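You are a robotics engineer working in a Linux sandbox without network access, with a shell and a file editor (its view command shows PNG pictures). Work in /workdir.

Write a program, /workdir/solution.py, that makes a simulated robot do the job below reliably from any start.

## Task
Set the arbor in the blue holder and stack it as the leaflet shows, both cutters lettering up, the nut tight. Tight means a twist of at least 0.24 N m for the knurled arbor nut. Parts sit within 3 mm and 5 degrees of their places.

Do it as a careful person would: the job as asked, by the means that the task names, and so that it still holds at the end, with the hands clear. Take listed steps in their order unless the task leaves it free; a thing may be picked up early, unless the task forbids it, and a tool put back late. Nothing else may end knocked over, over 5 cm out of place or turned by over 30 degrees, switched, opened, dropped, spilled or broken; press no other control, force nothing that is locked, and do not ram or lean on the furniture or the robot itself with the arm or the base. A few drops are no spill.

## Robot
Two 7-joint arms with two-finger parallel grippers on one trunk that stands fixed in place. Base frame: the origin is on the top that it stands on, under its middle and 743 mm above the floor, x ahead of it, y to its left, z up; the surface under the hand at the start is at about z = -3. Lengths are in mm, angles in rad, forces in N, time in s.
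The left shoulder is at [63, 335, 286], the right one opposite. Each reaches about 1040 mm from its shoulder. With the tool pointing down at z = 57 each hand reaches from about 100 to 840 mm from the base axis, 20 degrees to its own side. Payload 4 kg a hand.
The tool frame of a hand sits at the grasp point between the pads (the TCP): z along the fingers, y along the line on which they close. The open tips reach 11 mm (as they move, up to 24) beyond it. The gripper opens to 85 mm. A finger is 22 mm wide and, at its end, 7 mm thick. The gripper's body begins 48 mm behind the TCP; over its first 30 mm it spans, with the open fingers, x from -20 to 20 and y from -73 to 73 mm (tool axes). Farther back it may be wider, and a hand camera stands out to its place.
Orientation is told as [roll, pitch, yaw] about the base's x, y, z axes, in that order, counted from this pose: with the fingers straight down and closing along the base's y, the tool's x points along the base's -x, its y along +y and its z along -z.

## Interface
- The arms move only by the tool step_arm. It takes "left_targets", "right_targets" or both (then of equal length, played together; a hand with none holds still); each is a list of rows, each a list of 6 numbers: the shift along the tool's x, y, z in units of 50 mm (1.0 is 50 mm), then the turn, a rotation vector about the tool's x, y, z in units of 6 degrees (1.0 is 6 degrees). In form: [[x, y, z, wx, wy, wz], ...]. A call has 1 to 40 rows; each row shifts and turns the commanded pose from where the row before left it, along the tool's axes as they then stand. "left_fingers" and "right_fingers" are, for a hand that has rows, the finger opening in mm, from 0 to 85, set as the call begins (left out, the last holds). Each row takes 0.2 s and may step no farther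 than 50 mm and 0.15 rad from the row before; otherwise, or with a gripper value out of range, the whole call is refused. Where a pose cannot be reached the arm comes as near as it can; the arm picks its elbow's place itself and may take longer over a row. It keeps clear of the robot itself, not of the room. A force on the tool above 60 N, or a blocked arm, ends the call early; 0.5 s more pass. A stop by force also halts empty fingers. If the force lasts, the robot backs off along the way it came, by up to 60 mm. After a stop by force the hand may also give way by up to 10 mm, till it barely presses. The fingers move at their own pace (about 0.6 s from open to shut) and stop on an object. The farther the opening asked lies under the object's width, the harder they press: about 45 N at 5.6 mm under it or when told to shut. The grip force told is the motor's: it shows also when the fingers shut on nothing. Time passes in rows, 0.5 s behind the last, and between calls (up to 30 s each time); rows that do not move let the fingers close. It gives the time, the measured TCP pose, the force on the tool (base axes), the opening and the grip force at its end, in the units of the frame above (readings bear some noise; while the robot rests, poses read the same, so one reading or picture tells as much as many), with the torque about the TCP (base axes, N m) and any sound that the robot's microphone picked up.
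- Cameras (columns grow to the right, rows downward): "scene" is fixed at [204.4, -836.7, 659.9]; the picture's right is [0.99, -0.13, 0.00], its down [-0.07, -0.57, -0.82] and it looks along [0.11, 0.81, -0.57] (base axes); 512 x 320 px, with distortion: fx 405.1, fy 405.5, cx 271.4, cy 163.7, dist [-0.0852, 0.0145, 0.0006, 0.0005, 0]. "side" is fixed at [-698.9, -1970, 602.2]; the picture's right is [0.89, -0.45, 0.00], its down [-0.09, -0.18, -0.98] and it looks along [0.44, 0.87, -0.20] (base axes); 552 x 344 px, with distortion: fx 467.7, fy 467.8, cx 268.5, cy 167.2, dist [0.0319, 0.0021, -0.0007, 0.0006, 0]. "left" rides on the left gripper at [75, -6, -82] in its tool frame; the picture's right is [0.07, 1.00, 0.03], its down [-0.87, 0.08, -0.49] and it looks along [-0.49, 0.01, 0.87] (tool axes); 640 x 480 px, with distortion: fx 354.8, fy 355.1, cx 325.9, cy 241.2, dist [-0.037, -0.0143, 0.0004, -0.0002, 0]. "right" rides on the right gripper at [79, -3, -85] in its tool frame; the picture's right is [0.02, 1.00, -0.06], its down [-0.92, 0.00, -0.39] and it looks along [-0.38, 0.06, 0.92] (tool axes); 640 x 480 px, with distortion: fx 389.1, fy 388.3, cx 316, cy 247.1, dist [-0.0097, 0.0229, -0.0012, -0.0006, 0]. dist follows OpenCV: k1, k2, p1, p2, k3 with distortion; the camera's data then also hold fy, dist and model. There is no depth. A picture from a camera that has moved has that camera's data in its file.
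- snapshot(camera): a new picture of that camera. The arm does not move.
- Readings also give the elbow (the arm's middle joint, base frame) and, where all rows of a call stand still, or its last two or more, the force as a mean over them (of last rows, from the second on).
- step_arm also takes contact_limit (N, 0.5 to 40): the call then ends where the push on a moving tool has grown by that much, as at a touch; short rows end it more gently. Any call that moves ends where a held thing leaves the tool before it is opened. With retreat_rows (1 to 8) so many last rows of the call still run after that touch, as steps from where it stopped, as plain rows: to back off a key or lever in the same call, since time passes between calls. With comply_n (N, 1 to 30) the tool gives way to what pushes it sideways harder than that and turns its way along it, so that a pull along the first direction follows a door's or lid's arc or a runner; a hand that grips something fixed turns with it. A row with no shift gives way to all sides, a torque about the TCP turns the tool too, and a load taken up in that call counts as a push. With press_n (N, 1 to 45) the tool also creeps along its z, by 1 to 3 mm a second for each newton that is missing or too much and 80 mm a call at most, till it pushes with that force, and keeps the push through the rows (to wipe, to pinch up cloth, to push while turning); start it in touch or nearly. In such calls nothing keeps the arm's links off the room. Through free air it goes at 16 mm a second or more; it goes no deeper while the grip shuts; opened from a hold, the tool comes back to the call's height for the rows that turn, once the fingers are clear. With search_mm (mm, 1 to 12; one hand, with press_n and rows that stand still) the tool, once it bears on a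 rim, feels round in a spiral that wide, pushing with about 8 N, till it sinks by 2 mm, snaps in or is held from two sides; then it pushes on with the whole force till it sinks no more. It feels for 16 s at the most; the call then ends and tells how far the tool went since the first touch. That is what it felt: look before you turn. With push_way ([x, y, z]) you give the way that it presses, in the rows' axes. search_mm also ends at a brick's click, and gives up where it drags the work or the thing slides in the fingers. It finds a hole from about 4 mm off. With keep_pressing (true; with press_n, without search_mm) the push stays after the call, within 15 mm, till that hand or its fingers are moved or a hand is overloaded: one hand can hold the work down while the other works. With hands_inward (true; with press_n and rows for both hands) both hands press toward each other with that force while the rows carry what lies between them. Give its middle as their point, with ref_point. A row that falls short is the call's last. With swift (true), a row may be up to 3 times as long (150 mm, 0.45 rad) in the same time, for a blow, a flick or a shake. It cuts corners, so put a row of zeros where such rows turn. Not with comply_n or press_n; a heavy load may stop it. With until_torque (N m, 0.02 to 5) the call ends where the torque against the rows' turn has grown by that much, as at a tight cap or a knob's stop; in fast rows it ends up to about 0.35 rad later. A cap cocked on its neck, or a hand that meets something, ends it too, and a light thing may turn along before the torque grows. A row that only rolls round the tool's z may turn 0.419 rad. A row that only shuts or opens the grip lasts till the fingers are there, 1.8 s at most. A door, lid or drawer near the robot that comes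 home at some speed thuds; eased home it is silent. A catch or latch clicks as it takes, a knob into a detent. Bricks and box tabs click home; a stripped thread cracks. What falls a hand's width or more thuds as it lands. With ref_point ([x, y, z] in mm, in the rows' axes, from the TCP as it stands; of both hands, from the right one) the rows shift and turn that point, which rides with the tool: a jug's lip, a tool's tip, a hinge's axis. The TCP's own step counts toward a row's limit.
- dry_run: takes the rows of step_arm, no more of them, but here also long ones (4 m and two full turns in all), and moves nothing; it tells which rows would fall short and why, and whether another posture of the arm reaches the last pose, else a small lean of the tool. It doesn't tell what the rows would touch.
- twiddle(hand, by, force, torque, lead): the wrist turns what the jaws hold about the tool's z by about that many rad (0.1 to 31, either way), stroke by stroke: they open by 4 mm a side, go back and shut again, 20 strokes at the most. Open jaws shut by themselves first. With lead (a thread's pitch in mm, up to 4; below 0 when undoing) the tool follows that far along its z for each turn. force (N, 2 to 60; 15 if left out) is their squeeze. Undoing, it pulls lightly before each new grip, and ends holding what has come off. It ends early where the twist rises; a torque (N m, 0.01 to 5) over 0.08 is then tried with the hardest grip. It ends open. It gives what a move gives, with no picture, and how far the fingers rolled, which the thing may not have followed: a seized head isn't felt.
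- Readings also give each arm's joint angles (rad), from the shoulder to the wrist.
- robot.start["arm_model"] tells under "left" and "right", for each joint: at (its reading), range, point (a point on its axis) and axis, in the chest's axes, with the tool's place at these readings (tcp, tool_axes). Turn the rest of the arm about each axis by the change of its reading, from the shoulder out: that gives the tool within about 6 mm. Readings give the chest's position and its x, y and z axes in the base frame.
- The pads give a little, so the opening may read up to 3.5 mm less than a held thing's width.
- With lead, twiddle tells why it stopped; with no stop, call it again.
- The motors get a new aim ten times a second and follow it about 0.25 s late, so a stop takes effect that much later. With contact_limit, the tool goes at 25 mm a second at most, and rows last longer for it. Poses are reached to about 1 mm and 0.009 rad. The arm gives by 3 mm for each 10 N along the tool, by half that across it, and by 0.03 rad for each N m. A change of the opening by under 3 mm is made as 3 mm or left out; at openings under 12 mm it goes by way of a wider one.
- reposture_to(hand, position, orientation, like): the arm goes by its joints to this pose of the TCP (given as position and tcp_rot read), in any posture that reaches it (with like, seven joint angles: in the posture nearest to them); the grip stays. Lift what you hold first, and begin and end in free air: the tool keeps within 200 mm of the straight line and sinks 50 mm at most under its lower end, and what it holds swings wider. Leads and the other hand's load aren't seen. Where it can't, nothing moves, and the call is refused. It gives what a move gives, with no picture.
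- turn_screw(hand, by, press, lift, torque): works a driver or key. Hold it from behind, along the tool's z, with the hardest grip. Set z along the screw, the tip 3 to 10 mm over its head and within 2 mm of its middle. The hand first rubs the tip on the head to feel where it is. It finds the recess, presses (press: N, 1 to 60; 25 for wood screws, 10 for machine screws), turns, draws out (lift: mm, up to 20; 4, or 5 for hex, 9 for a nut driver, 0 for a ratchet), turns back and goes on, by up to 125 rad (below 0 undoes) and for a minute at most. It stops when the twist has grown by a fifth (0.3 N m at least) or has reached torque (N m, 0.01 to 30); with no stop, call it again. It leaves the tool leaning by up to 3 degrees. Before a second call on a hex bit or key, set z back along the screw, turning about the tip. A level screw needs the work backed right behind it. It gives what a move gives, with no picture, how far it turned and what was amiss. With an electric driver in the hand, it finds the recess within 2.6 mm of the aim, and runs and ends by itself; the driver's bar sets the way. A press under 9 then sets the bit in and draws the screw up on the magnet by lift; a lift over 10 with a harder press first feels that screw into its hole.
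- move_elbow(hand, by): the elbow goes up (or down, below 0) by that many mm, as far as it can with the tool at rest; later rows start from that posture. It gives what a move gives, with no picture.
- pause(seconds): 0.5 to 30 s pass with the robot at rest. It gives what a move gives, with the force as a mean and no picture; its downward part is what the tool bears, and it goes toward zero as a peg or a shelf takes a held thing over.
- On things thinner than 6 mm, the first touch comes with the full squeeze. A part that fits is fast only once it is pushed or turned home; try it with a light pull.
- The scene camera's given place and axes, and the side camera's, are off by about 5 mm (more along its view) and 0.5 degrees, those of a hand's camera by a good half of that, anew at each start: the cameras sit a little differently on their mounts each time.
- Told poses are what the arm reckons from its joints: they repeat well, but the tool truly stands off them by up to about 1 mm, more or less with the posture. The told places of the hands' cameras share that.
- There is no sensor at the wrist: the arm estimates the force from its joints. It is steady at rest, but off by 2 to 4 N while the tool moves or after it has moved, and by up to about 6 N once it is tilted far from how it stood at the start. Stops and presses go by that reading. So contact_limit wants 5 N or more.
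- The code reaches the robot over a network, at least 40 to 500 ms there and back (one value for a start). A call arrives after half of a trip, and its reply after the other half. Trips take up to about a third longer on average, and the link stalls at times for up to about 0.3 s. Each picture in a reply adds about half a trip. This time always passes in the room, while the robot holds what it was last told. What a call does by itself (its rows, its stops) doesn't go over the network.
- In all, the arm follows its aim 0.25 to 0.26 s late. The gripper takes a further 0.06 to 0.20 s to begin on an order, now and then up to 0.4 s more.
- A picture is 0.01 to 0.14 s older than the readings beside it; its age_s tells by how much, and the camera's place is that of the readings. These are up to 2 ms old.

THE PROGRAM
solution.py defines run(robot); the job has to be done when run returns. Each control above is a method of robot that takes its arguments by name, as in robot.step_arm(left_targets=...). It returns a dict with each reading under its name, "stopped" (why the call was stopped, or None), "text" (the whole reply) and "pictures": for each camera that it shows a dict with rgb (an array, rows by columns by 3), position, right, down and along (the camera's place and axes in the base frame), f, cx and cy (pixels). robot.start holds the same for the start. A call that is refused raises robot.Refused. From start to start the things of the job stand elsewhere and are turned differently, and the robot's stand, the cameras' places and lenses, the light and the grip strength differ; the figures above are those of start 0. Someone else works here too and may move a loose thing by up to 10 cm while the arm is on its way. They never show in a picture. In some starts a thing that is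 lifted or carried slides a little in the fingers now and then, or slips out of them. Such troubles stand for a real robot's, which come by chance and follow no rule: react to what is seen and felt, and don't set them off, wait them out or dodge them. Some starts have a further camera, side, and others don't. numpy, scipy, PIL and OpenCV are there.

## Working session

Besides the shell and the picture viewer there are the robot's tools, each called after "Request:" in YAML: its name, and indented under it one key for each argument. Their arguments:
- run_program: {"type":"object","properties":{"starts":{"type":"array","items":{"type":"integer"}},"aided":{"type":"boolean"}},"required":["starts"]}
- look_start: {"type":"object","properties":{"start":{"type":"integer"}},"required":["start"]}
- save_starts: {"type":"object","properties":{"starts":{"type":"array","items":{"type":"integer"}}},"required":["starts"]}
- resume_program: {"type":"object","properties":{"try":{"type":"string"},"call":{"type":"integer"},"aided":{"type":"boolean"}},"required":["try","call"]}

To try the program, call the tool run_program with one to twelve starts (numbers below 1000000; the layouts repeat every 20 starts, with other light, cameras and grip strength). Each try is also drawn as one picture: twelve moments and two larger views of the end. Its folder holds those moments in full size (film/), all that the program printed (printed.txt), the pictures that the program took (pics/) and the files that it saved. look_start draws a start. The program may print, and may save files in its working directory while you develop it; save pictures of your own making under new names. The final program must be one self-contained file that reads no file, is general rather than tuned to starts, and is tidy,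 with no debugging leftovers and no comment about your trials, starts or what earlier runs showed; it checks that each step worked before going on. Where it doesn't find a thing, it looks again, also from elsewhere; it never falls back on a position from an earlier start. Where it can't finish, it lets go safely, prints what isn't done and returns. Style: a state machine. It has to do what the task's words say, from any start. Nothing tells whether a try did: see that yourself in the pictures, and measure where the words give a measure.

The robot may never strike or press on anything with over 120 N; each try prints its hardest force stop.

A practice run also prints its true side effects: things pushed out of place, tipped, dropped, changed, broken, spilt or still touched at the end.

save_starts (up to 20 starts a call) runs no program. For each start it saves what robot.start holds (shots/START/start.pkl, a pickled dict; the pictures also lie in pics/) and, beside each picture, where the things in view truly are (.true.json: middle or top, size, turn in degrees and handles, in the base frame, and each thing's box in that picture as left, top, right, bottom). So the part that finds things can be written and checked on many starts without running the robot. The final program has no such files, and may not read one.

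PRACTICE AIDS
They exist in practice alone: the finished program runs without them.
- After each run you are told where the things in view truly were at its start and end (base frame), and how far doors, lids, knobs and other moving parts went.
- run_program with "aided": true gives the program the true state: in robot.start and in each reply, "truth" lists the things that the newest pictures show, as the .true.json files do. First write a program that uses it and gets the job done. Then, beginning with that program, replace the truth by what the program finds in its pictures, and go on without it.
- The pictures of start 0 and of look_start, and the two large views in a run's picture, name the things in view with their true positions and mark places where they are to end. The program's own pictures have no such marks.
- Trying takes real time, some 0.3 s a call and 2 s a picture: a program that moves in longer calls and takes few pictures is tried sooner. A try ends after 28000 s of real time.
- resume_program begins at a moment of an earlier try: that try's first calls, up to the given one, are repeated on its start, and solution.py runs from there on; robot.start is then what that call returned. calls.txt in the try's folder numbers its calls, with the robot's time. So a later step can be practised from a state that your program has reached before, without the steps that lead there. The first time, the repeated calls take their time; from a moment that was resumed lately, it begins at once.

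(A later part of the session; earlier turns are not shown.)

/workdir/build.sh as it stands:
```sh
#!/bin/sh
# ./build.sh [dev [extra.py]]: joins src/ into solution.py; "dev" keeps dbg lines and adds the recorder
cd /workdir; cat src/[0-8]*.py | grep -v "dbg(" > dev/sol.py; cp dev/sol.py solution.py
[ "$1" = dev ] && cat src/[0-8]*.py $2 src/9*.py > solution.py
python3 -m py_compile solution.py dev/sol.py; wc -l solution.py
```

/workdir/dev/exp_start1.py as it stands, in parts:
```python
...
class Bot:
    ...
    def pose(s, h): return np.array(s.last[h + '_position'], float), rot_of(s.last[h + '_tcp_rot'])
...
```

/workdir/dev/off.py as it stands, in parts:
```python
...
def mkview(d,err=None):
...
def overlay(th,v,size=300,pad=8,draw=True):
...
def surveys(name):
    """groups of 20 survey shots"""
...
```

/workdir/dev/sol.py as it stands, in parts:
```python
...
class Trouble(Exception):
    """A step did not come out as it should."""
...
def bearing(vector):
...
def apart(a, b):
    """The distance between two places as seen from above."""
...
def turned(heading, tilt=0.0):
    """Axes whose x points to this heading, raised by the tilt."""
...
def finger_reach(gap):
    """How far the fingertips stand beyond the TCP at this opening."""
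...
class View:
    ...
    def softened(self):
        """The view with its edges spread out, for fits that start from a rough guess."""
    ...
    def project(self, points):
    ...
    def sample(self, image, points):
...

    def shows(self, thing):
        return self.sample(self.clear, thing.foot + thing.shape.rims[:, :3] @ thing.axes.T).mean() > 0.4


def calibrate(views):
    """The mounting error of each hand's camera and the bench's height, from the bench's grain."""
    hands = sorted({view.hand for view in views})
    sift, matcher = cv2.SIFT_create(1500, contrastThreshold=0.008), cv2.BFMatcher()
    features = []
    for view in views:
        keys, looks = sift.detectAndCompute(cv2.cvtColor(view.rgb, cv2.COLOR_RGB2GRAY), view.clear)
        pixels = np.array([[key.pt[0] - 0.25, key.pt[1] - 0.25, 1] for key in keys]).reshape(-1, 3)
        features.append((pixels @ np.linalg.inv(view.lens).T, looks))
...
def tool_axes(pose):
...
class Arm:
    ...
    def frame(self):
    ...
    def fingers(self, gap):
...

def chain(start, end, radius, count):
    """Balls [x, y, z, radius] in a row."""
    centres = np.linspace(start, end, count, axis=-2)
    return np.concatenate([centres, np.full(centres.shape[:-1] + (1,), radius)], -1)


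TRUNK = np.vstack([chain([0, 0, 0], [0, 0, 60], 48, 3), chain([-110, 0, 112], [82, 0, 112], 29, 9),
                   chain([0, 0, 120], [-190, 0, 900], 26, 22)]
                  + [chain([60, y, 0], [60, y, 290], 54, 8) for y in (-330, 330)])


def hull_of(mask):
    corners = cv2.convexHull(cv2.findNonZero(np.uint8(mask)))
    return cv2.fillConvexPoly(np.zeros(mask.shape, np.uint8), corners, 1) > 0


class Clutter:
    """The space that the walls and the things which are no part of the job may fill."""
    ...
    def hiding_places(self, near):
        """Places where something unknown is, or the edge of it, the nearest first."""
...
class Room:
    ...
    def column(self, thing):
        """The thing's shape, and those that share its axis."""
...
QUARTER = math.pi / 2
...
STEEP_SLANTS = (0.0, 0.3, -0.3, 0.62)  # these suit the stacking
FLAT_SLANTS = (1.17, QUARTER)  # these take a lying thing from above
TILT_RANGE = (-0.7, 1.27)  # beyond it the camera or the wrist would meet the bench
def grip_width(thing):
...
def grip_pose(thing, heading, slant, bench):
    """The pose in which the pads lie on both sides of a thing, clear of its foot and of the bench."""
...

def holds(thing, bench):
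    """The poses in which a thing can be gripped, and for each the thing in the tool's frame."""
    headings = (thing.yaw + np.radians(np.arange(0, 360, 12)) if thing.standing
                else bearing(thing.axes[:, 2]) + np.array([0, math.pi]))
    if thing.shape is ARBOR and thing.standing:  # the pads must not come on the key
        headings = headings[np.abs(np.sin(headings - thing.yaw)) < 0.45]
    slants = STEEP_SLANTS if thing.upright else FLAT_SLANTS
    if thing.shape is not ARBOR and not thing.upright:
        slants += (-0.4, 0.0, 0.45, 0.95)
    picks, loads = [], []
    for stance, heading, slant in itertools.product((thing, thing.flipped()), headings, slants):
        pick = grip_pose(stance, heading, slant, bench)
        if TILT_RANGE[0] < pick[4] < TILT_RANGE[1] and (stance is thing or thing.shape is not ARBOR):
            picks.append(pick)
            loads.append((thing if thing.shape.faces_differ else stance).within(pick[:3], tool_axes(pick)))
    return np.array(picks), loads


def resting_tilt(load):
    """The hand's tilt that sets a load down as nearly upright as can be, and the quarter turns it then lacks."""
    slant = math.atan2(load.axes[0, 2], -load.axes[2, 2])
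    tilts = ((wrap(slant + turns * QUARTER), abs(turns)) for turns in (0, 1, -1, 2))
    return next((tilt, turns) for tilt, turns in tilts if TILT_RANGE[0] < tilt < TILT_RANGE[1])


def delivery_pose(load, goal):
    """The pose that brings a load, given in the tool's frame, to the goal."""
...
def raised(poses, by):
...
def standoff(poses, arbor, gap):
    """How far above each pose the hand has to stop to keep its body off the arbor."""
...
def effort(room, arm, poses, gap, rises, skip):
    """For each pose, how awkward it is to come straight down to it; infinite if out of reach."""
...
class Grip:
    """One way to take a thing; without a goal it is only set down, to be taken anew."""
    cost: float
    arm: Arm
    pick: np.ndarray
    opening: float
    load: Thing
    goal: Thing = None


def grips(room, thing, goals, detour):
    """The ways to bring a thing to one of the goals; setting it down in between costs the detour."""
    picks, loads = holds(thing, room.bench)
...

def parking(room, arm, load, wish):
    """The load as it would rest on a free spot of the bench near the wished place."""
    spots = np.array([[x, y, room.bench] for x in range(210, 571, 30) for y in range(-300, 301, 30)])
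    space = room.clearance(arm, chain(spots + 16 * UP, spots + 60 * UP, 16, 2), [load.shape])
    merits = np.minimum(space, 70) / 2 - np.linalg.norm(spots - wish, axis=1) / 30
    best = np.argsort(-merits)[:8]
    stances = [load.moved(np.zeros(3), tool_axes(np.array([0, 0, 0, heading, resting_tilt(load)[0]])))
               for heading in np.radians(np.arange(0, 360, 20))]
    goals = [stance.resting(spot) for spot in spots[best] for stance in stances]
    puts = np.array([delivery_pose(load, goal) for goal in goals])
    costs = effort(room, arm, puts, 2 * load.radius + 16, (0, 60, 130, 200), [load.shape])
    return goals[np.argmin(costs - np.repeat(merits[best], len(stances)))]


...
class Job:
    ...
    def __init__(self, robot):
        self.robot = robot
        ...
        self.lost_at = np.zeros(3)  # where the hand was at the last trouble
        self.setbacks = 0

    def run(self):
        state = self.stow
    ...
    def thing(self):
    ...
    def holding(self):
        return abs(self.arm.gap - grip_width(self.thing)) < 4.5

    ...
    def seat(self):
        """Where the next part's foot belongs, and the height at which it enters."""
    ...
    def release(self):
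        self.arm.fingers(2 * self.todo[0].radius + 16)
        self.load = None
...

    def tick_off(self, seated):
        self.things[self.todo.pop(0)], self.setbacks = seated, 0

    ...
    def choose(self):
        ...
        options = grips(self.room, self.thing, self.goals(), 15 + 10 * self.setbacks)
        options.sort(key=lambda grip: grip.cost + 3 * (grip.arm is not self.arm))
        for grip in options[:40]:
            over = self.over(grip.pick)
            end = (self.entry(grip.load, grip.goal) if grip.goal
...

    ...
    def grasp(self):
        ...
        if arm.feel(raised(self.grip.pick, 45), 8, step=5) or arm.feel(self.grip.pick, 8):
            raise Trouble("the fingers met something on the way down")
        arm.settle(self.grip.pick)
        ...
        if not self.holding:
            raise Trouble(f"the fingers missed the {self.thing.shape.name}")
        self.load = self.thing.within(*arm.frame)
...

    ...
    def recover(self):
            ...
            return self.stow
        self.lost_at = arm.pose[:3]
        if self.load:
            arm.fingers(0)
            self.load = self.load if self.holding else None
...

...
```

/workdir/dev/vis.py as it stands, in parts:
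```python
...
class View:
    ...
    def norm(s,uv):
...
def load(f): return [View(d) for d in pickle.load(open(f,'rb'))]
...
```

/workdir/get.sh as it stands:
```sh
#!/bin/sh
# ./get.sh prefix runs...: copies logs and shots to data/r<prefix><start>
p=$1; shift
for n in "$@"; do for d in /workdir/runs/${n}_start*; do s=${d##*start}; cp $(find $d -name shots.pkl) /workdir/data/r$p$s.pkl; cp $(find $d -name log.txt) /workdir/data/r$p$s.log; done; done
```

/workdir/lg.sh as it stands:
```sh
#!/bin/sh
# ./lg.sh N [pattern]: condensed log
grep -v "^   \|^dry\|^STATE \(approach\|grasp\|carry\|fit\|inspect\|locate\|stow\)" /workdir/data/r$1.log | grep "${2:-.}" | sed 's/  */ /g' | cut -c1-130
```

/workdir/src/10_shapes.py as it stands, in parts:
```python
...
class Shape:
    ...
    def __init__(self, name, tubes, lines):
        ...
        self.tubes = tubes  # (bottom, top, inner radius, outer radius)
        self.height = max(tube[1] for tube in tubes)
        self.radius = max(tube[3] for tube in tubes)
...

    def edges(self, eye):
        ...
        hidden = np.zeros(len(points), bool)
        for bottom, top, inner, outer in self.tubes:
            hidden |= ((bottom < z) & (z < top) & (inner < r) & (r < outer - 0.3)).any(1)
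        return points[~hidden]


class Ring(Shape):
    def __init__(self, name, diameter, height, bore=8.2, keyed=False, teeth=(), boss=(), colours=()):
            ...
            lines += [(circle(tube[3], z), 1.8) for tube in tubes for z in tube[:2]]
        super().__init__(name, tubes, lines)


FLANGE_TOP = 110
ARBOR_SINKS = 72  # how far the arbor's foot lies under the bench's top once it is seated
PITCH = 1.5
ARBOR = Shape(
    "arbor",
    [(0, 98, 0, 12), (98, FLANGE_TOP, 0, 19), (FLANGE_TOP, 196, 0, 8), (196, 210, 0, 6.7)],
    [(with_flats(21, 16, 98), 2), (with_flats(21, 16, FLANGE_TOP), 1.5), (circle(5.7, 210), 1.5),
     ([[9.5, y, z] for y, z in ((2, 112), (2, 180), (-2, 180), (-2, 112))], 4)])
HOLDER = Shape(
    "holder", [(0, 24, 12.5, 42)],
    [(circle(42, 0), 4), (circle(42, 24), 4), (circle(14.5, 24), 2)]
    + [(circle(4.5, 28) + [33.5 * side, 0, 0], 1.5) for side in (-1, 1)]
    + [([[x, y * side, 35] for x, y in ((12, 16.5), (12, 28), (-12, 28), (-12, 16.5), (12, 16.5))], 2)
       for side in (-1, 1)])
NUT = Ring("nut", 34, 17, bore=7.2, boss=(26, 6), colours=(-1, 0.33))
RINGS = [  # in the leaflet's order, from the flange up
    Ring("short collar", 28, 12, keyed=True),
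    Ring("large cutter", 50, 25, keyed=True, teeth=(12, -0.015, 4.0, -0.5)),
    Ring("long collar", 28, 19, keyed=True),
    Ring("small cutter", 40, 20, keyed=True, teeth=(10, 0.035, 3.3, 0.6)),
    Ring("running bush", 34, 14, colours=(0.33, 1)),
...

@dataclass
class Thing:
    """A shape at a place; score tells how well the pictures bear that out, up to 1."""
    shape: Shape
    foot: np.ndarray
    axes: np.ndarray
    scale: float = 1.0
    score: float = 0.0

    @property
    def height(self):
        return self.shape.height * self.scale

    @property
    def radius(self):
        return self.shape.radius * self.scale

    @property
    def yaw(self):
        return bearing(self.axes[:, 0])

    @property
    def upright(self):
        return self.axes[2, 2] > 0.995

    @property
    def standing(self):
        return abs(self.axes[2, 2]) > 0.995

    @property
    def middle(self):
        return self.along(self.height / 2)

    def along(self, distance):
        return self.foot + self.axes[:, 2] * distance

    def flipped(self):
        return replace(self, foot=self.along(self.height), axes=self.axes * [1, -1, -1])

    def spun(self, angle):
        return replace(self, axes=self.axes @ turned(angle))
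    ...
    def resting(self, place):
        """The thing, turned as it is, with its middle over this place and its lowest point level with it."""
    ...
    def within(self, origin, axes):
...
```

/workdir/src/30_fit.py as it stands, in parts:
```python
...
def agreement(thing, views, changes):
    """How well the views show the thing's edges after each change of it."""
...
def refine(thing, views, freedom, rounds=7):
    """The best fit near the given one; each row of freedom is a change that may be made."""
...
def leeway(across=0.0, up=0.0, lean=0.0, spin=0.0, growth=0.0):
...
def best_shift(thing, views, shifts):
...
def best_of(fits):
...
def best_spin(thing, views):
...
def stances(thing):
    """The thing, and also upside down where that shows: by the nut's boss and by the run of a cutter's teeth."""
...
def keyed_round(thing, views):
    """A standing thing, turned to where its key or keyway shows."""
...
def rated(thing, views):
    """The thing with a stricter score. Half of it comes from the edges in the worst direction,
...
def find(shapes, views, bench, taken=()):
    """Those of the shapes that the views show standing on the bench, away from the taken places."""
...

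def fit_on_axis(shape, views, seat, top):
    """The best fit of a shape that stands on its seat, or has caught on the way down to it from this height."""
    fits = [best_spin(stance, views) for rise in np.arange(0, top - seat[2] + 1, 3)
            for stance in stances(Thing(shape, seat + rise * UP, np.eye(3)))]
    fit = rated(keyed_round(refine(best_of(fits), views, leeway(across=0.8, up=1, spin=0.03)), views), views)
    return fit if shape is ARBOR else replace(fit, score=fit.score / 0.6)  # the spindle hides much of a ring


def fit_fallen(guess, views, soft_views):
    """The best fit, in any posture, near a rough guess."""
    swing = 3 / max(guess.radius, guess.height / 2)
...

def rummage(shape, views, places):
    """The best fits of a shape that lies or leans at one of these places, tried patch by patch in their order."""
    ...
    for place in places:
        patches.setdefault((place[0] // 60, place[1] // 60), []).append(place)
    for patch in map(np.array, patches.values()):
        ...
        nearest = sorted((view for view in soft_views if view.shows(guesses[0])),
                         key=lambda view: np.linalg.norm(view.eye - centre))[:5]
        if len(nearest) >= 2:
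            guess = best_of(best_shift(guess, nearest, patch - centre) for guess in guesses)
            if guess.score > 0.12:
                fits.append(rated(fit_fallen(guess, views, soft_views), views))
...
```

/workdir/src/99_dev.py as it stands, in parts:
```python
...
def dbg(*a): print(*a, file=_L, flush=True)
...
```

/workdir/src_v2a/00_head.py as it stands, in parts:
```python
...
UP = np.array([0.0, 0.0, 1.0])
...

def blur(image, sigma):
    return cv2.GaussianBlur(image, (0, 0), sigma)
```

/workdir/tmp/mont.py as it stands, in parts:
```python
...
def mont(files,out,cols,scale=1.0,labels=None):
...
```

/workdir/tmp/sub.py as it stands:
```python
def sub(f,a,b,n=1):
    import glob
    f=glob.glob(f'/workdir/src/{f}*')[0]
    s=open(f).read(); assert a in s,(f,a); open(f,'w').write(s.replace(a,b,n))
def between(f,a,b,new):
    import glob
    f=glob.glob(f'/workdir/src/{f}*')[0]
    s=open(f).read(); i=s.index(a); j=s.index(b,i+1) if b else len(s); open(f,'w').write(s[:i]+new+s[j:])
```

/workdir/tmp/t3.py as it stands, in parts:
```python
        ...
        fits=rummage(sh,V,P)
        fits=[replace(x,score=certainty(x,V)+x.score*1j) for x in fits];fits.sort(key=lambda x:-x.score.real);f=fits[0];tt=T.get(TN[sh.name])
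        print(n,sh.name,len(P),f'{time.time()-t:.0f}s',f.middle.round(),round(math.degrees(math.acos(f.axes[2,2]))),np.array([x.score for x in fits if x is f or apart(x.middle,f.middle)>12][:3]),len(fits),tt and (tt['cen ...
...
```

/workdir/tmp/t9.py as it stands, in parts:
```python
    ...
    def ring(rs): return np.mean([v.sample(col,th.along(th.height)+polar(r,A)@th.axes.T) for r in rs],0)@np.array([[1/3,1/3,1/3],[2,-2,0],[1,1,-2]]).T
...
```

```bash
cd /workdir && export OMP_NUM_THREADS=1 OPENBLAS_NUM_THREADS=1; ./get.sh "" 022; ./lg.sh 60 "GRIP\|SEARCH\|TROUBLE" | head -24; grep -B6 -A6 "TROUBLE the left" data/r60.log | cut -c1-200; cat > tmp/at.py <<'EOF'
# at.py NAME surveyIdx x y z [half]: crops of all survey views round a point
import sys; sys.path.insert(0,'dev')
from off import *
S,z=surveys(sys.argv[1]);p=np.array(sys.argv[3:6],float);h=float(sys.argv[6]) if len(sys.argv)>6 else 70;o=[];L=[]
for i,d in enumerate(S[int(sys.argv[2])]):
    v=mkview(d);u=v.project(p)
    if not(0<u[0]<640 and 0<u[1]<480):continue
    k=100/(h*370/np.linalg.norm(v.eye-p))
    o.append(cv2.warpAffine(v.rgb[...,::-1],np.array([[k,0,100-k*u[0]],[0,k,100-k*u[1]]]),(200,200),flags=cv2.INTER_CUBIC));L.append(str(i))
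mont(o,'tmp/m1.png',6,1,L)
EOF
python3 tmp/at.py 60 1 35 -50 11
```

```text
GRIP right 0 [182.34 105.31 181.09 0.87 0. ] 42.0 straight
GRIP left 3 [170.9 -70.66 23.41 4.63 0. ] 54.0 straight
TROUBLE the left hand has lost what it held
SEARCH [306.64 -97.78 121.62] [0. 0. 1.] 116 0.22
SEARCH [519.06 311.18 18.89] [0.77 0.5 0.39] -73 0.13
SEARCH [ 778.91 -590.88 13.06] [ 0.13 -0.87 0.48] -155 0.13
SEARCH [-15.27 509.26 9.77] [-0.17 0.91 0.37] 10 0.12
TROUBLE the short collar is not to be seen
SEARCH [306.94 -98.27 120.22] [0. 0. 1.] 47 0.2
SEARCH [481.25 98.61 6.82] [-0.15 0.97 -0.22] 11 0.14
SEARCH [ 101.94 -298.37 7.08] [ 0.94 0.04 -0.34] 100 0.14
SEARCH [ 546.68 -233.87 16.27] [-0.5 -0.8 -0.33] 155 0.13
TROUBLE the short collar is not to be seen
SEARCH [306.55 -97.95 120.9 ] [0. 0. 1.] 73 0.19
SEARCH [110.07 366.91 2.6 ] [-0.92 -0.01 0.39] -102 0.14
SEARCH [ 545.74 -234.64 16.35] [-0.6 -0.75 -0.27] 152 0.12
SEARCH [ 766.11 -336.06 3.08] [-0.19 -0.95 0.25] -55 0.11
TROUBLE the short collar is not to be seen
SEARCH [306.74 -97.69 121.4 ] [0. 0. 1.] -24 0.22
SEARCH [-38.31 504.39 10.23] [-0.15 0.92 0.35] 19 0.13
SEARCH [518.8 311.19 19.59] [0.78 0.49 0.39] -57 0.13
SEARCH [ -3.13 511.71 9.59] [-0.19 0.9 0.38] -171 0.11
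TROUBLE the short collar is not to be seen
SEARCH [306.4 -98.38 119.91] [0. 0. 1.] -131 0.19
   t231.4 l [170.6 -70.5  23.9] [-1.655, -0.0] lean 0.003 g 28.0 F [-2.   1.3  0.6] T [-0.23 -0.39  0.06] q [ 1.17  0.7  -0.18  1.96  0.24  0.51  0.14]  
   shot 27
BASE [-2.15  0.11  2.73] [-0.91 -1.76 -1.25] 0.48
   t234.3 l [170.4 -70.4 187.6] [-1.657, 0.003] lean 0.002 g 28.0 F [-1.4  0.5 -0.3] T [-0.03 -0.26  0.18] q [ 1.08  0.4  -0.29  1.79  0.13  0.97  0.23]  
STATE carry short collar
   t236.9 l [236.5 -84.1 226.6] [-0.629, 0.002] lean 0.000 g 0.0 F [-2.9  0.4  0.4] T [-0.09 -0.31  0.  ] q [ 1.15  0.41 -0.03  1.61  0.01  1.12 -0.55] stopped in row 10 (left hand): the held thing le
TROUBLE the left hand has lost what it held
STATE recover short collar
   t238.4 l [236.4 -84.  226.7] [-0.63, 0.002] lean 0.000 g 0.0 F [-1.1  0.7  1.2] T [ 0.09 -0.13  0.04] q [ 1.15  0.41 -0.03  1.61  0.01  1.12 -0.55]  
   t240.3 l [236.4 -84.  226.7] [-0.63, 0.002] lean 0.000 g 53.6 F [-1.1  0.7  1.2] T [ 0.1  -0.13  0.03] q [ 1.15  0.41 -0.03  1.61  0.01  1.12 -0.55]  
   t242.2 l [236.4 -83.7 311.8] [-0.63, 0.002] lean 0.000 g 53.6 F [-0.8  0.  -0.6] T [-0.11 -0.17  0.09] q [ 1.14  0.34 -0.04  1.42  0.01  1.37 -0.55]  
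dry every row is in reach
   t245.1 l [309.8  49.9 329.5] [-0.8, -0.002] lean 0.003 g 53.6 F [-1.8  0.3  0.6] T [-0.02 -0.53  0.08] q [ 0.85  0.16  0.01  1.61 -0.01  1.38 -0.04]  
```

View /workdir/tmp/m1.png

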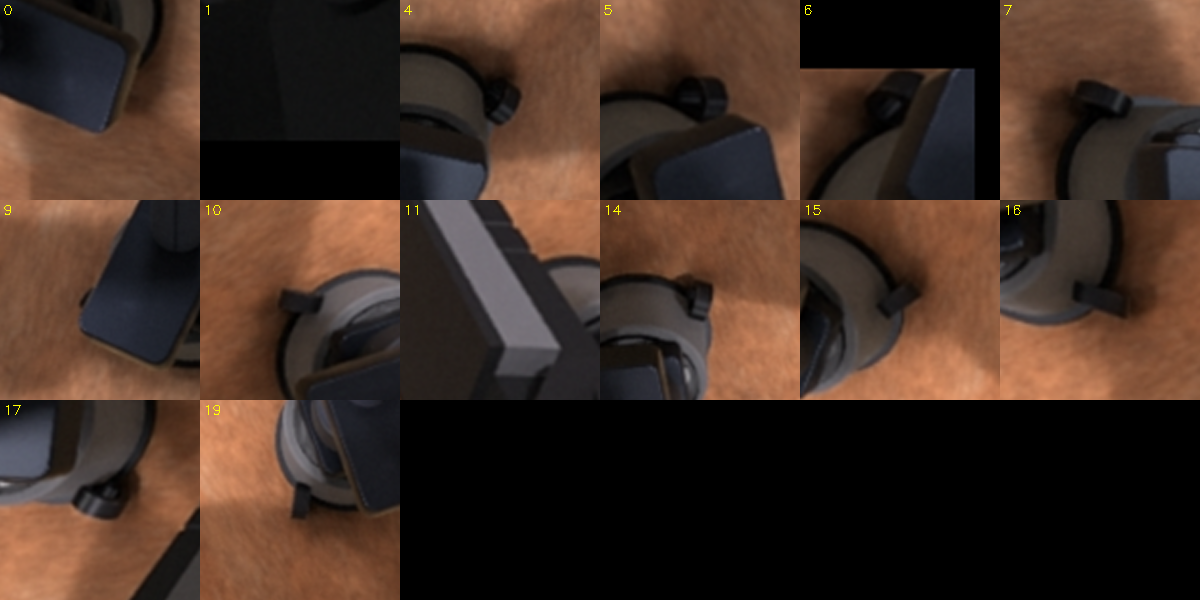

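View /workdir/runs/022_start60/film.png

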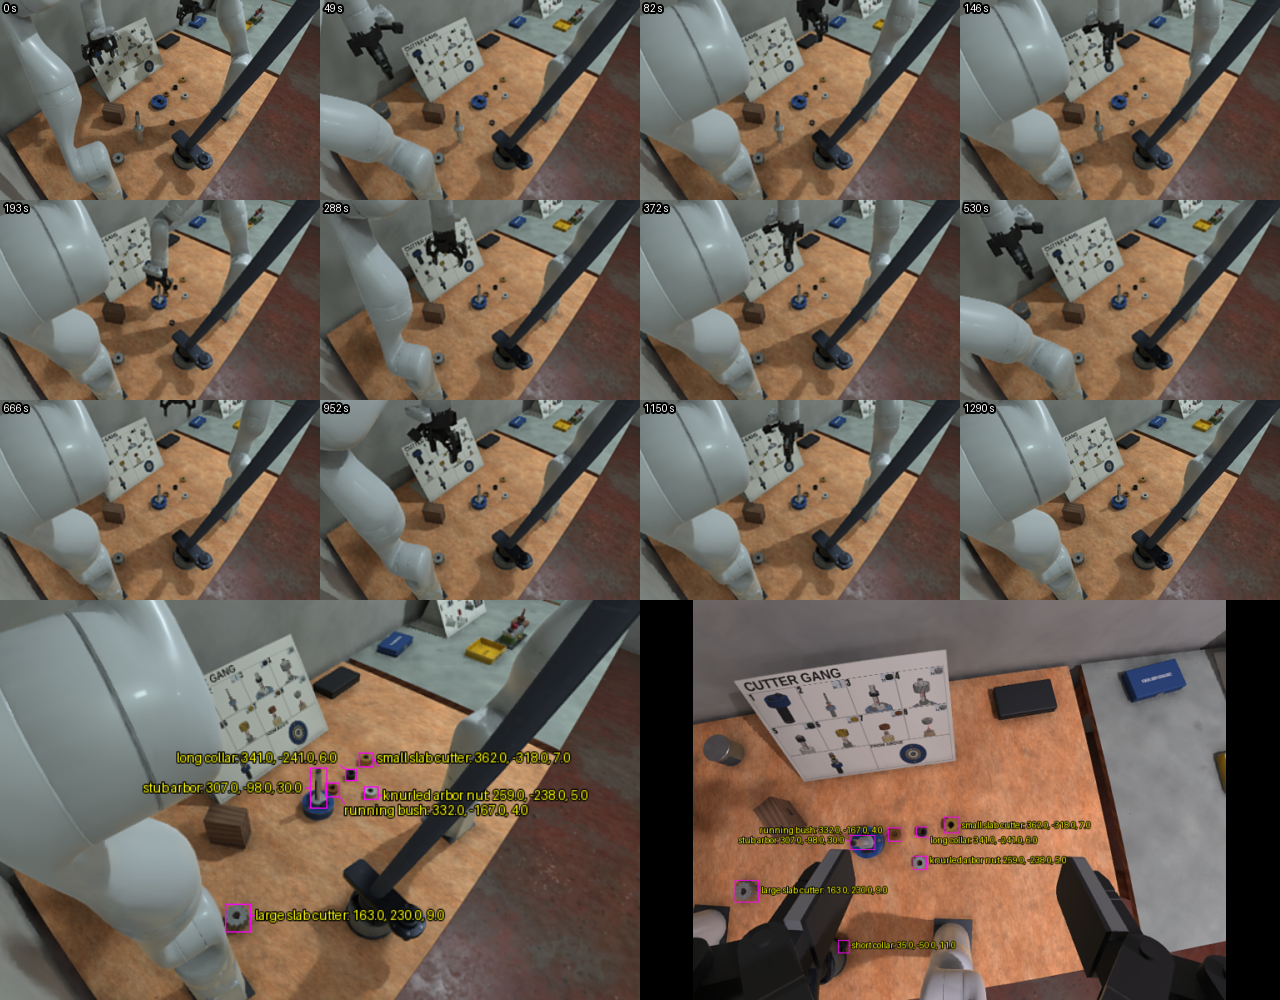

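```bash
cd /workdir && export OMP_NUM_THREADS=1 OPENBLAS_NUM_THREADS=1; cat > tmp/t12.py <<'EOF'
import sys; sys.path.insert(0,'dev')
from off import *
cv2.setNumThreads(1)
S,z=surveys('60');p=np.array([35,-50,z]);sh=RINGS[0]
for k in (1,2):
    V=[mkview(d) for d in S[k]]
    F=find([HOLDER]+RINGS[1:],V,z);C=Clutter(V,z,F.values())
    P=C.hiding_places(p);print(len(P),P[:2])
    fits=rummage(sh,V,P[:150]);print([(f.middle,round(f.score,2)) for f in fits])
    g=Thing(sh,p,turned(math.radians(63),QUARTER)).resting(p)
    soft=[v.softened() for v in V]
    f=best_of(fit_fallen(Thing(sh,p,turned(a,QUARTER)).resting(p),V,soft) for a in np.arange(0,3.1,.4));print(f.middle,f.axes[:,2],f.score,rated(f,V).score)
    vs=sorted([v for v in V if v.shows(f)],key=lambda v:np.linalg.norm(v.eye-p))
    print([(V.index(v),round(float(agreement(f,[v],np.zeros((1,7)))[0]),2)) for v in vs])
mont([overlay(f,v,160,20) for v in vs]+[cv2.resize(np.uint8(C.hiding*255),(160,160))[...,None].repeat(3,2)],'tmp/m1.png',7,1,['']*20)
EOF
python3 tmp/t12.py
```

```text
16988 [[ 34.   -51.    -2.69]
 [ 34.   -48.    -2.69]]
[(array([ -7.16, -44.73,  17.1 ]), np.float64(0.05))]
[ 34.83 -49.11  10.98] [-0.44 -0.9  -0.01] 0.34048749826545555 0.2429004381500585
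[(19, 0.42), (14, 0.39), (9, 0.09), (4, 0.33), (17, 0.31), (10, 0.53), (7, 0.31), (15, 0.34), (0, -0.0), (16, 0.4), (5, 0.29), (6, 0.27)]
19636 [[ 34.   -51.    -2.69]
 [ 34.   -48.    -2.69]]
[(array([ 32.03, -31.25,  16.74]), np.float64(0.05))]
[ 34.76 -49.39  10.38] [-0.44 -0.9  -0.01] 0.2849799471054077 0.2328521901774256
[(4, 0.34), (9, 0.4), (14, 0.35), (7, 0.31), (17, 0.33), (19, 0.04), (0, 0.54), (5, 0.43), (10, -0.05)]
```

View /workdir/tmp/m1.png

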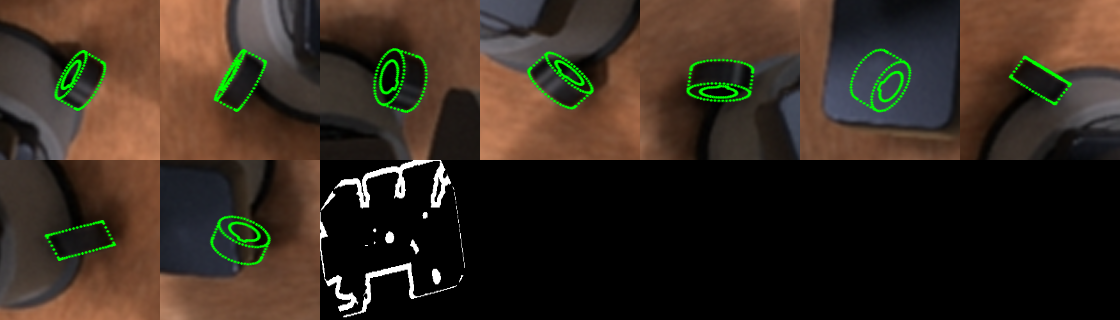

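```bash
cd /workdir && export OMP_NUM_THREADS=1 OPENBLAS_NUM_THREADS=1; PYTHONPATH=tmp python3 - <<'EOF'
from sub import *
between('50','def chain(','def hull_of(','')
sub('00','''def blur(image''','''def chain(start, end, radius, count):
    """Balls [x, y, z, radius] in a row."""
    centres = np.linspace(start, end, count, axis=-2)
    return np.concatenate([centres, np.full(centres.shape[:-1] + (1,), radius)], -1)


def blur(image''')
open('src/00_head.py','a').write('''

TRUNK = np.vstack([chain([0, 0, 0], [0, 0, 60], 48, 3), chain([-110, 0, 112], [82, 0, 112], 29, 9),
                   chain([0, 0, 120], [-190, 0, 900], 26, 22)]
                  + [chain([60, y, 0], [60, y, 290], 54, 8) for y in (-330, 330)])
''')
between('20','    def shows(','def calibrate(','''    def shows(self, thing):
        """Whether the thing is in the picture, and neither behind the fingers nor behind the trunk."""
        if (cdist(np.linspace(thing.middle, self.eye, 25)[1:], TRUNK[:, :3]) < TRUNK[:, 3]).any():
            return False
        return self.sample(self.clear, thing.foot + thing.shape.rims[:, :3] @ thing.axes.T).mean() > 0.4


''')
sub('10','''        self.height = max(''','''        self.solids = tubes  # what hides its edges
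        self.height = max(''')
sub('10','''        for bottom, top, inner, outer in self.tubes:
            hidden''','''        for bottom, top, inner, outer in self.solids:
            hidden''')
sub('10','''        super().__init__(name, tubes, lines)
''','''        super().__init__(name, tubes, lines)

    def on_spindle(self):
        """The shape as it shows with the arbor through it."""
        shape = copy.copy(self)
        shape.solids = self.tubes + [(0, 100, 0, 11.5)]
        return shape
''')
between('30','def fit_on_axis(','def fit_fallen(','''def fit_on_axis(shape, views, seat, top):
    """The best fit of a shape that stands on its seat, or has caught on the way down to it from this height."""
    look = shape if shape is ARBOR else shape.on_spindle()
    fit = best_of(best_spin(stance, views) for rise in np.arange(0, top - seat[2] + 1, 2)
                  for stance in stances(Thing(look, seat + rise * UP, np.eye(3))))
    fit = rated(refine(fit, views, leeway(across=0.8, up=1, spin=0.03)), views)
    return keyed_round(replace(fit, shape=shape), views)


''')
EOF
./build.sh dev; sed -i 's/fits=\[replace(x,score=certainty(x,V)+x.score\*1j) for x in fits\];//' tmp/t3.py
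(python3 tmp/t6.py 21:1:3 23:1:2 26:1:1 26:2:3 49:1:1 51:1:2 55:1:5 60:1:1 60:2:1 > tmp/o1) & python3 tmp/t12.py > tmp/o2;  python3 tmp/t3.py tmp/m2.png 60:1:1 60:2:1 60:3:1 >> tmp/o2; wait; cat tmp/o1 tmp/o2
```

```text
1533 solution.py
21:1:3 large cutter true [ 0.66 -0.13  0.17] True 1 0.47 5s
21:1:3 long collar absent [ 1.65  1.11 14.09] True 164 0.01 1s
23:1:2 short collar true [ 0.39 -0.02  0.02] True -130 0.34 3s
23:1:2 large cutter absent [ 0.18 -0.32 -2.5 ] False -24 0.05 8s
26:1:1 arbor true [-0.1  -0.1  -0.73] True -179 0.44 6s
26:1:1 short collar absent [ 1.93 -1.03 -2.5 ] True 89 0.02 3s
26:2:3 large cutter true [0.71 0.46 0.14] True 91 0.41 7s
26:2:3 long collar absent [-0.87 -1.85  9.5 ] True -115 0.01 2s
49:1:1 arbor true [-0.19  0.23 -0.23] True -180 0.5 6s
49:1:1 short collar absent [ 1.99 -1.92  2.44] True 170 0.09 3s
51:1:2 short collar true [ 0.21 -0.18  0.82] True -129 0.44 3s
51:1:2 large cutter absent [ 0.25  0.85 54.31] False -82 0.12 7s
55:1:5 small cutter true [-0.7  -0.59  0.18] True -108 0.36 3s
55:1:5 running bush absent [ 1.99 -0.36 -2.5 ] True 94 0.21 0s
60:1:1 arbor true [-0.26  0.14 -0.23] True 0 0.52 8s
60:1:1 short collar absent [2.   1.96 3.5 ] True 42 0.04 4s
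60:2:1 arbor true [-0.22  0.16 -0.41] True -1 0.52 7s
60:2:1 short collar absent [ 2.   2.  -2.5] True 137 0.04 3s
16988 [[ 34.   -51.    -2.69]
 [ 34.   -48.    -2.69]]
[(array([ -9.08, -48.41,   8.12]), np.float64(0.02))]
[ 35.28 -49.4   11.35] [-0.44 -0.9  -0.01] 0.44341586464327537 0.31342072602666954
[(19, 0.64), (14, 0.39), (4, 0.31), (17, 0.31), (10, 0.54), (7, 0.3), (15, 0.34), (16, 0.4)]
19636 [[ 34.   -51.    -2.69]
 [ 34.   -48.    -2.69]]
[(array([ -4.38, -43.86,   3.76]), np.float64(0.1))]
[ 34.77 -49.38  10.44] [-0.44 -0.9  -0.01] 0.382071580785737 0.30031424707736437
[(4, 0.33), (9, 0.42), (14, 0.34), (7, 0.31), (17, 0.32), (0, 0.54), (5, 0.43)]
60 short collar 16171 30s [ 35. -49.  11.] 91 [0.32 0.15 0.14] 108 None
60 short collar 18779 28s [481.  99.   7.] 102 [0.14 0.13 0.12] 91 None
60 short collar 18838 31s [ 111. -297.    5.] 67 [0.16 0.13 0.13] 103 None
```

```bash
cd /workdir && export OMP_NUM_THREADS=1 OPENBLAS_NUM_THREADS=1; PYTHONPATH=tmp python3 - <<'EOF'
from sub import *
sub('30','leeway(across=0.8, up=1, spin=0.03)','leeway(across=0.5, up=0.6, spin=0.03)')
sub('30','''            guess = best_of(best_shift(guess, nearest, patch - centre) for guess in guesses)
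            if guess.score > 0.12:''','''            guesses = sorted((best_shift(guess, nearest, patch - centre) for guess in guesses), key=lambda fit: -fit.score)
            guess = best_of(rated(guess, nearest) for guess in guesses[:8])
            if guess.score > 0.05:''')
sub('30','(place[0] // 60, place[1] // 60)','tuple(place[:2] // (60 if shape is ARBOR else 36))')
sub('30','- centre))[:5]','- centre))[:6]')
EOF
./build.sh dev; python3 - <<'EOF'
import pickle
for n in ['21_1','a25_1','a25_2','b29_1','b32_1','b35_1','b36_1','b39_1']:
    F=pickle.load(open(f'/workdir/data/F{n}.pkl','rb'));have=[f[0] for f in F if f[3]>.36]
    print(n.replace('_',':')+':'+''.join(str(i) for i,s in enumerate(['arbor','short collar','large cutter','long collar','small cutter','running bush','nut']) if s not in have),end=' ')
EOF
```

```text
1534 solution.py
21:1:0123 a25:1:156 a25:2:145 b29:1:0 b32:1:0123 b35:1:01 b36:1:0126 b39:1:03 
```

```bash
cd /workdir && export OMP_NUM_THREADS=1 OPENBLAS_NUM_THREADS=1; (python3 tmp/t3.py tmp/m2.png 60:1:1 60:2:1 60:3:1 21:1:3 a25:1:15 b35:1:1 > tmp/o1) & python3 tmp/t3.py tmp/m3.png a25:2:45 b32:1:123 b36:1:26 b39:1:03 > tmp/o2; wait; cut -c1-150 tmp/o1 tmp/o2
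```

```text
60 short collar 16171 32s [ 35. -49.  11.] 91 [0.32 0.21 0.17] 15 None
60 short collar 18779 29s [ 35. -49.  10.] 90 [0.31 0.19 0.19] 15 None
60 short collar 18838 32s [ 35. -49.  10.] 92 [0.31 0.22 0.19] 16 None
21 long collar 20196 31s [229.  45.  11.] 89 [0.39 0.22 0.17] 21 ([229.0, 46.0, 11.0], 90)
a25 short collar 16944 1s [542. -93.  11.] 90 [0.41 0.26 0.1 ] 3 None
a25 running bush 16944 3s [442. 216.  14.] 89 [0.42 0.14] 2 None
b35 short collar 21137 35s [533. -56.  13.] 92 [0.32 0.28 0.17] 15 ([532.0, -57.0, 12.0], 90)
a25 small cutter 16582 49s [ 210. -152.   19.] 92 [0.34 0.19 0.17] 25 None
a25 running bush 16582 3s [442. 216.  15.] 90 [0.43 0.13] 2 None
b32 short collar 19980 37s [ 128. -134.   10.] 91 [0.39 0.23 0.2 ] 26 None
b32 large cutter 19980 64s [470.  94.  21.] 89 [0.38 0.17 0.17] 34 None
b32 long collar 19980 38s [318. 551.   9.] 91 [0.37 0.27 0.23] 21 None
b36 large cutter 15791 55s [306. 300.  17.] 91 [0.39 0.2  0.17] 45 ([305.0, 300.0, 17.0], 90)
b36 nut 15791 19s [584.  63.   7.] 50 [0.46 0.21 0.2 ] 15 ([584.0, 64.0, 7.0], 50)
b39 arbor 19550 8s [287. 358.  14.] 87 [0.45 0.14] 4 None
b39 long collar 19550 32s [567.   9.  28.] 18 [0.22 0.17 0.17] 24 None
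```

```bash
cd /workdir && export OMP_NUM_THREADS=1 OPENBLAS_NUM_THREADS=1; PYTHONPATH=tmp python3 - <<'EOF'
from sub import *
between('60','def holds(','def resting_tilt(','''def side_holds(thing, bench):
    """The poses in which a thing can be gripped across its axis, each with the thing in the tool's frame."""
    headings = (thing.yaw + np.radians(np.arange(0, 360, 12)) if thing.standing
                else bearing(thing.axes[:, 2]) + np.array([0, math.pi]))
    if thing.shape is ARBOR and thing.standing:  # the pads must not come on the key
        headings = headings[np.abs(np.sin(headings - thing.yaw)) < 0.45]
    slants = STEEP_SLANTS if thing.upright else FLAT_SLANTS
    if thing.shape is not ARBOR and not thing.upright:
        slants += (-0.4, 0.0, 0.45, 0.95)
    for stance, heading, slant in itertools.product((thing, thing.flipped()), headings, slants):
        pick = grip_pose(stance, heading, slant, bench)
        if TILT_RANGE[0] < pick[4] < TILT_RANGE[1] and (stance is thing or thing.shape is not ARBOR):
            yield pick, (thing if thing.shape.faces_differ else stance).within(pick[:3], tool_axes(pick))


def face_holds(ring):
    """The same for a grip on both faces, which frees a ring that has rolled against something."""
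    if ring.shape is not ARBOR and abs(ring.axes[2, 2]) < 0.25:
        for side, tilt in itertools.product((-1, 1), (-0.6, -0.3, 0, 0.3, 0.6, 0.9)):
            pick = np.r_[ring.middle, bearing(ring.axes[:, 2]) + side * QUARTER, tilt]
            pick[:3] -= tool_axes(pick)[:, 2] * (finger_reach(ring.height) - 3)
            yield pick, ring.within(pick[:3], tool_axes(pick))


''')
sub('60','''    slant = math.atan2(load.axes[0, 2], -load.axes[2, 2])
''','''    if abs(load.axes[1, 2]) > 0.7:
        return 0.0, 1.3
    slant = math.atan2(load.axes[0, 2], -load.axes[2, 2])
''')
between('60','@dataclass\nclass Grip','def parking(','''@dataclass
class Grip:
    """One way to take a thing; without a goal it is only set down, to be taken anew."""
    cost: float
    arm: Arm
    pick: np.ndarray
    width: float
    opening: float
    load: Thing
    goal: Thing = None


def takings(room, arm, thing, holds, width):
    """These holds as grips, each at the cost of getting the fingers there."""
    if not holds:
        return []
    picks, loads = zip(*holds)
    spares = (26, 12)
    costs = np.array([effort(room, arm, np.array(picks), width + spare, (0, 25, 60, 110, 160), room.column(thing))
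                      + (spares[0] - spare) / 3.5 for spare in spares])
    leanings = [sum(max(10 * tilt, -17 * tilt) for tilt in (pick[4], resting_tilt(load)[0])) for pick, load in holds]
    return [Grip(cost.min() + leaning, arm, pick, width, width + spares[cost.argmin()], load)
            for cost, leaning, pick, load in zip(costs.T, leanings, picks, loads)]


def puttings(room, arm, taken, goal):
    """For each grip, the cost of lowering its load to the goal."""
    puts, width = np.array([delivery_pose(grip.load, goal) for grip in taken]), taken[0].width
    short = np.zeros(len(puts)) if goal.shape is ARBOR else standoff(puts, room.things[ARBOR], width)
    return 0.1 * short + effort(room, arm, raised(puts, short), width + 16, (0, 60, 130), room.column(goal))


def grips(room, thing, goals, detour):
    """The ways to bring a thing to one of the goals; setting it down in between costs the detour."""
    straight, roundabout, easiest = [], [], math.inf
    for arm in room.arms:
        taken = (takings(room, arm, thing, list(side_holds(thing, room.bench)), grip_width(thing))
                 + takings(room, arm, thing, list(face_holds(thing)), thing.height))
        roundabout += taken
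        for goal in goals if thing.upright else []:
            costs = puttings(room, arm, taken, goal)
            easiest = min(easiest, costs.min())
            straight += [replace(grip, cost=grip.cost + cost, goal=goal) for grip, cost in zip(taken, costs)]
    for grip in roundabout:
        grip.cost += easiest + detour if thing.upright else 40 * resting_tilt(grip.load)[1]
    return [grip for grip in straight + roundabout if grip.cost < math.inf]


''')
sub('80','abs(self.arm.gap - grip_width(self.thing)) < 4.5','abs(self.arm.gap - self.grip.width) < 4.5')
sub('80','self.arm.fingers(2 * self.todo[0].radius + 16)','self.arm.fingers(self.grip.width + 16)')
sub('80','''        options.sort(key=lambda grip: grip.cost + 3 * (grip.arm is not self.arm))
''','''        options.sort(key=lambda grip: grip.cost + 3 * (grip.arm is not self.arm)
                     + 30 * sum(grip.like(other) for other in self.fumbled))
''')
sub('60','''    goal: Thing = None
''','''    goal: Thing = None

    def like(self, other):
        return apart(self.pick, other.pick) < 25 and abs(math.sin(self.pick[3] - other.pick[3])) < 0.4
''')
sub('80','''        self.setbacks = 0

    def run''','''        self.fumbled = []  # grips on the next part that did not take
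        self.setbacks = 0

    def run''')
sub('80','self.things[self.todo.pop(0)], self.setbacks = seated, 0','self.things[self.todo.pop(0)] = seated\n        self.fumbled, self.setbacks = [], 0')
sub('80','''            raise Trouble("the fingers met''','''            self.fumbled.append(self.grip)
            raise Trouble("the fingers met''')
sub('80','''            raise Trouble(f"the fingers missed''','''            self.fumbled.append(self.grip)
            raise Trouble(f"the fingers missed''')
EOF
./build.sh dev; grep -n "snapshot\|reposture" runs/022_start60/calls.txt | sed -n '30,50p' | cut -c1-100; tail -3 runs/022_start60/calls.txt | cut -c1-200
```

```text
1559 solution.py
59:59 160.5 s snapshot
61:61 163.3 s snapshot
66:66 172.2 s snapshot
75:75 195.6 s snapshot
78:78 201.9 s reposture_to
79:79 205.1 s reposture_to
80:80 208.2 s reposture_to
84:84 214.1 s snapshot
89:89 228.9 s snapshot
91:91 231.8 s snapshot
99:99 246.2 s reposture_to
101:101 252.0 s snapshot
103:103 255.1 s snapshot
105:105 257.9 s snapshot
107:107 261.6 s snapshot
109:109 264.5 s snapshot
111:111 267.6 s snapshot
113:113 270.8 s snapshot
115:115 274.1 s snapshot
117:117 277.6 s snapshot
119:119 280.8 s snapshot
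509 1286.0 s step_arm
510 1287.1 s reposture_to
511 1290.2 s reposture_to
```

```bash
cd /workdir && PYTHONPATH=tmp python3 - <<'EOF'
from sub import *
sub('60','''    return 0.1 * short + effort(room, arm, raised(puts, short), width + 16, (0, 60, 130), room.column(goal))
''','''    costs = 0.1 * short + effort(room, arm, raised(puts, short), width + 16, (0, 60, 130), room.column(goal))
    if goal.shape is NUT:  # it is turned about the tool's axis
        costs[np.abs(puts[:, 4]) > 0.1] = math.inf
    return costs
''')
EOF
./build.sh dev
```

```text
1562 solution.py
```

Request:
resume_program:
  try: "022_start60"
  call: 99

```text
start 60: the program ran to its end; ended at 1911 s after 635 calls; force stops 0; side effects: none; picture: runs/023_start60/film.png
truly, at the start (base frame, mm): 
truly, at the end (base frame, mm): stub arbor middle [307.0, -98.0, 30.0], turned 101.0 degrees; short collar middle [35.0, -50.0, 11.0], turned 153.0 degrees; large slab cutter middle [163.0, 230.0, 9.0], turned 174.0 degrees; long collar middle [341.0, -241.0, 6.0], turned -7.0 degrees; small slab cutter middle [362.0, -318.0, 7.0], turned 179.0 degrees; running bush middle [332.0, -167.0, 4.0], turned 147.0 degrees; knurled arbor nut middle [259.0, -238.0, 5.0], turned 56.0 degrees
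grasp: the left hand did not arrive: out of reach
grasp: the left hand did not arrive: out of reach
grasp: the left hand did not arrive: out of reach
grasp: the left hand did not arrive: out of reach
grasp: the left hand did not arrive: out of reach
grasp: the left hand did not arrive: out of reach
grasp: the left hand did not arrive: out of reach
grasp: the left hand did not arrive: out of reach
grasp: the left hand did not arrive: out of reach
Not done, still to be fitted: short collar, large cutter, long collar, small cutter, running bush, nut
real 1623 pics 209
```

```bash
cd /workdir && ./get.sh c 023; ./lg.sh c60 "GRIP\|SEARCH" | head -16; grep -m1 -B16 -A3 "TROUBLE the left" data/rc60.log | cut -c1-260; grep "^dry" data/rc60.log | cut -c1-250 | sort | uniq -c | sort -rn | head -5
```

```text
SEARCH [306.48 -98.35 30.26] [0. 0. 1.] 101 0.53
SEARCH [ 35.04 -49.37 11.28] [-0.43 -0.9 -0.03] -34 0.32
SEARCH [ 35.1 -49.43 11.25] [-0.43 -0.9 -0.03] -33 0.32
SEARCH [ 553.12 -211.76 21.76] [-0.53 -0.07 0.85] -91 0.21
SEARCH [ 111.44 -296.11 5.43] [-0.92 -0.02 0.39] -90 0.17
GRIP left 127 [ 49.78 -56.39 24.23 -3.59 0.9 ] 24.0 via the bench
SEARCH [ 34.84 -49.35 10.92] [-0.43 -0.9 -0.03] -31 0.29
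SEARCH [ 34.94 -49.33 11.26] [0.42 0.91 0.03] -30 0.29
SEARCH [ 555.65 -212.1 18.55] [-0.69 -0.07 0.72] -178 0.2
SEARCH [480.83 97.58 10.53] [-0.23 0.97 0.04] 14 0.15
GRIP left 128 [ 49.6 -56.3 23.87 -3.58 0.9 ] 24.0 via the bench
SEARCH [ 35.03 -49.53 11.19] [-0.43 -0.9 0. ] -25 0.32
SEARCH [ 35.11 -49.48 11.37] [-0.43 -0.9 -0. ] -26 0.31
SEARCH [505.13 -5.87 17.11] [-0.3 0.95 0.11] -164 0.19
SEARCH [505.16 -5.8 17.15] [ 0.31 -0.95 -0.1 ] -163 0.19
GRIP left 126 [ 49.76 -56.53 24.14 -3.59 0.9 ] 24.0 via the bench
SEARCH [ 35.1  -49.43  11.25] [-0.43 -0.9  -0.03] -33 0.32
SEARCH [ 553.12 -211.76   21.76] [-0.53 -0.07  0.85] -91 0.21
SEARCH [ 111.44 -296.11    5.43] [-0.92 -0.02  0.39] -90 0.17
STATE choose short collar
dry every row is in reach
GRIP left 127 [ 49.78 -56.39  24.23  -3.59   0.9 ] 24.0 via the bench
STATE approach short collar
   t512.5 l [ 50.2 -57.  186.2] [-3.584, 0.895] lean 0.002 g 24.4 F [-1.  -1.1  0.2] T [ 0.    0.12 -0.18] q [ 0.89  0.85 -0.5   1.49 -0.3   1.48  2.35]  
   t514.3 l [ 50.3 -57.  186.4] [-3.583, 0.895] lean 0.001 g 24.4 F [-0.8 -1.2  0. ] T [ 0.08 -0.11 -0.01] q [ 1.06  0.79 -0.18  1.5  -0.46  1.55  2.53]  
   t515.7 l [ 49.6 -56.6 187.1] [-3.584, 0.902] lean 0.003 g 24.4 F [ 1.1 -1.7 -0.1] T [ 0.2  -0.07 -0.12] q [ 1.06  0.79 -0.18  1.5  -0.46  1.56  2.52]  
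   shot 40
NEAR [ 37.23 -43.48  11.44] 0.53
STATE grasp short collar
   t522.5 l [ 48.7 -56.3  69.5] [-3.583, 0.904] lean -0.006 g 24.4 F [-1.6 -1.  -1.1] T [ 0.22  0.04 -0.08] q [ 1.06  1.   -0.18  1.54 -0.44  1.35  2.64]  
   t527.5 l [ 48.4 -56.5  66.7] [-3.584, 0.902] lean 0.004 g 24.4 F [-0.6 -1.9  0.8] T [ 0.19 -0.29 -0.06] q [ 1.06  1.   -0.18  1.53 -0.44  1.34  2.63]  
   t528.6 l [ 48.4 -56.5  66.7] [-3.584, 0.902] lean 0.004 g 24.4 F [-0.6 -1.9  0.9] T [ 0.19 -0.29 -0.05] q [ 1.06  1.   -0.18  1.53 -0.44  1.34  2.63]  
TROUBLE the left hand did not arrive: out of reach
STATE recover short collar
   t530.0 l [ 48.4 -56.5  66.7] [-3.584, 0.902] lean 0.004 g 24.4 F [-0.6 -1.8  0.9] T [ 0.18 -0.28 -0.06] q [ 1.06  1.   -0.18  1.53 -0.44  1.34  2.63]  
   t532.1 l [ 48.3 -55.9 188. ] [-3.584, 0.903] lean -0.006 g 24.4 F [-0.8 -1.6 -1.2] T [-0.07  0.04 -0.11] q [ 1.05  0.79 -0.2   1.51 -0.46  1.55  2.53]  
     37 dry every row is in reach
```

```bash
cd /workdir && PYTHONPATH=tmp python3 - <<'EOF'
from sub import *
sub('80','''            self.fumbled.append(self.grip)
''','',2)
sub('80','''        self.lost_at = arm.pose[:3]
''','''        self.lost_at = arm.pose[:3]
        self.fumbled += [self.grip] if self.grip else []
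''')
sub('80','# grips on the next part that did not take','# grips on the next part that ended in trouble')
sub('99',"    return s\nArm.read","    x = [l for l in reply['text'].split('\\n') if not l.startswith(('left_', 'right_', 't:', 'chest', 'stopped')) and l.strip()] if 'text' in reply and reply['t'] > 0 else []\n    if x: dbg('      TXT', ' | '.join(x)[:300])\n    return s\nArm.read")
EOF
./build.sh dev; for r in 020_start29 020_start32 020_start35 020_start36 020_start39 019_start25; do echo $r $(tail -1 runs/$r/calls.txt); done
```

```text
1563 solution.py
020_start29 202 457.6 s reposture_to
020_start32 202 419.1 s reposture_to
020_start35 202 437.6 s reposture_to
020_start36 208 487.7 s reposture_to
020_start39 204 475.1 s reposture_to
019_start25 341 704.3 s reposture_to
```

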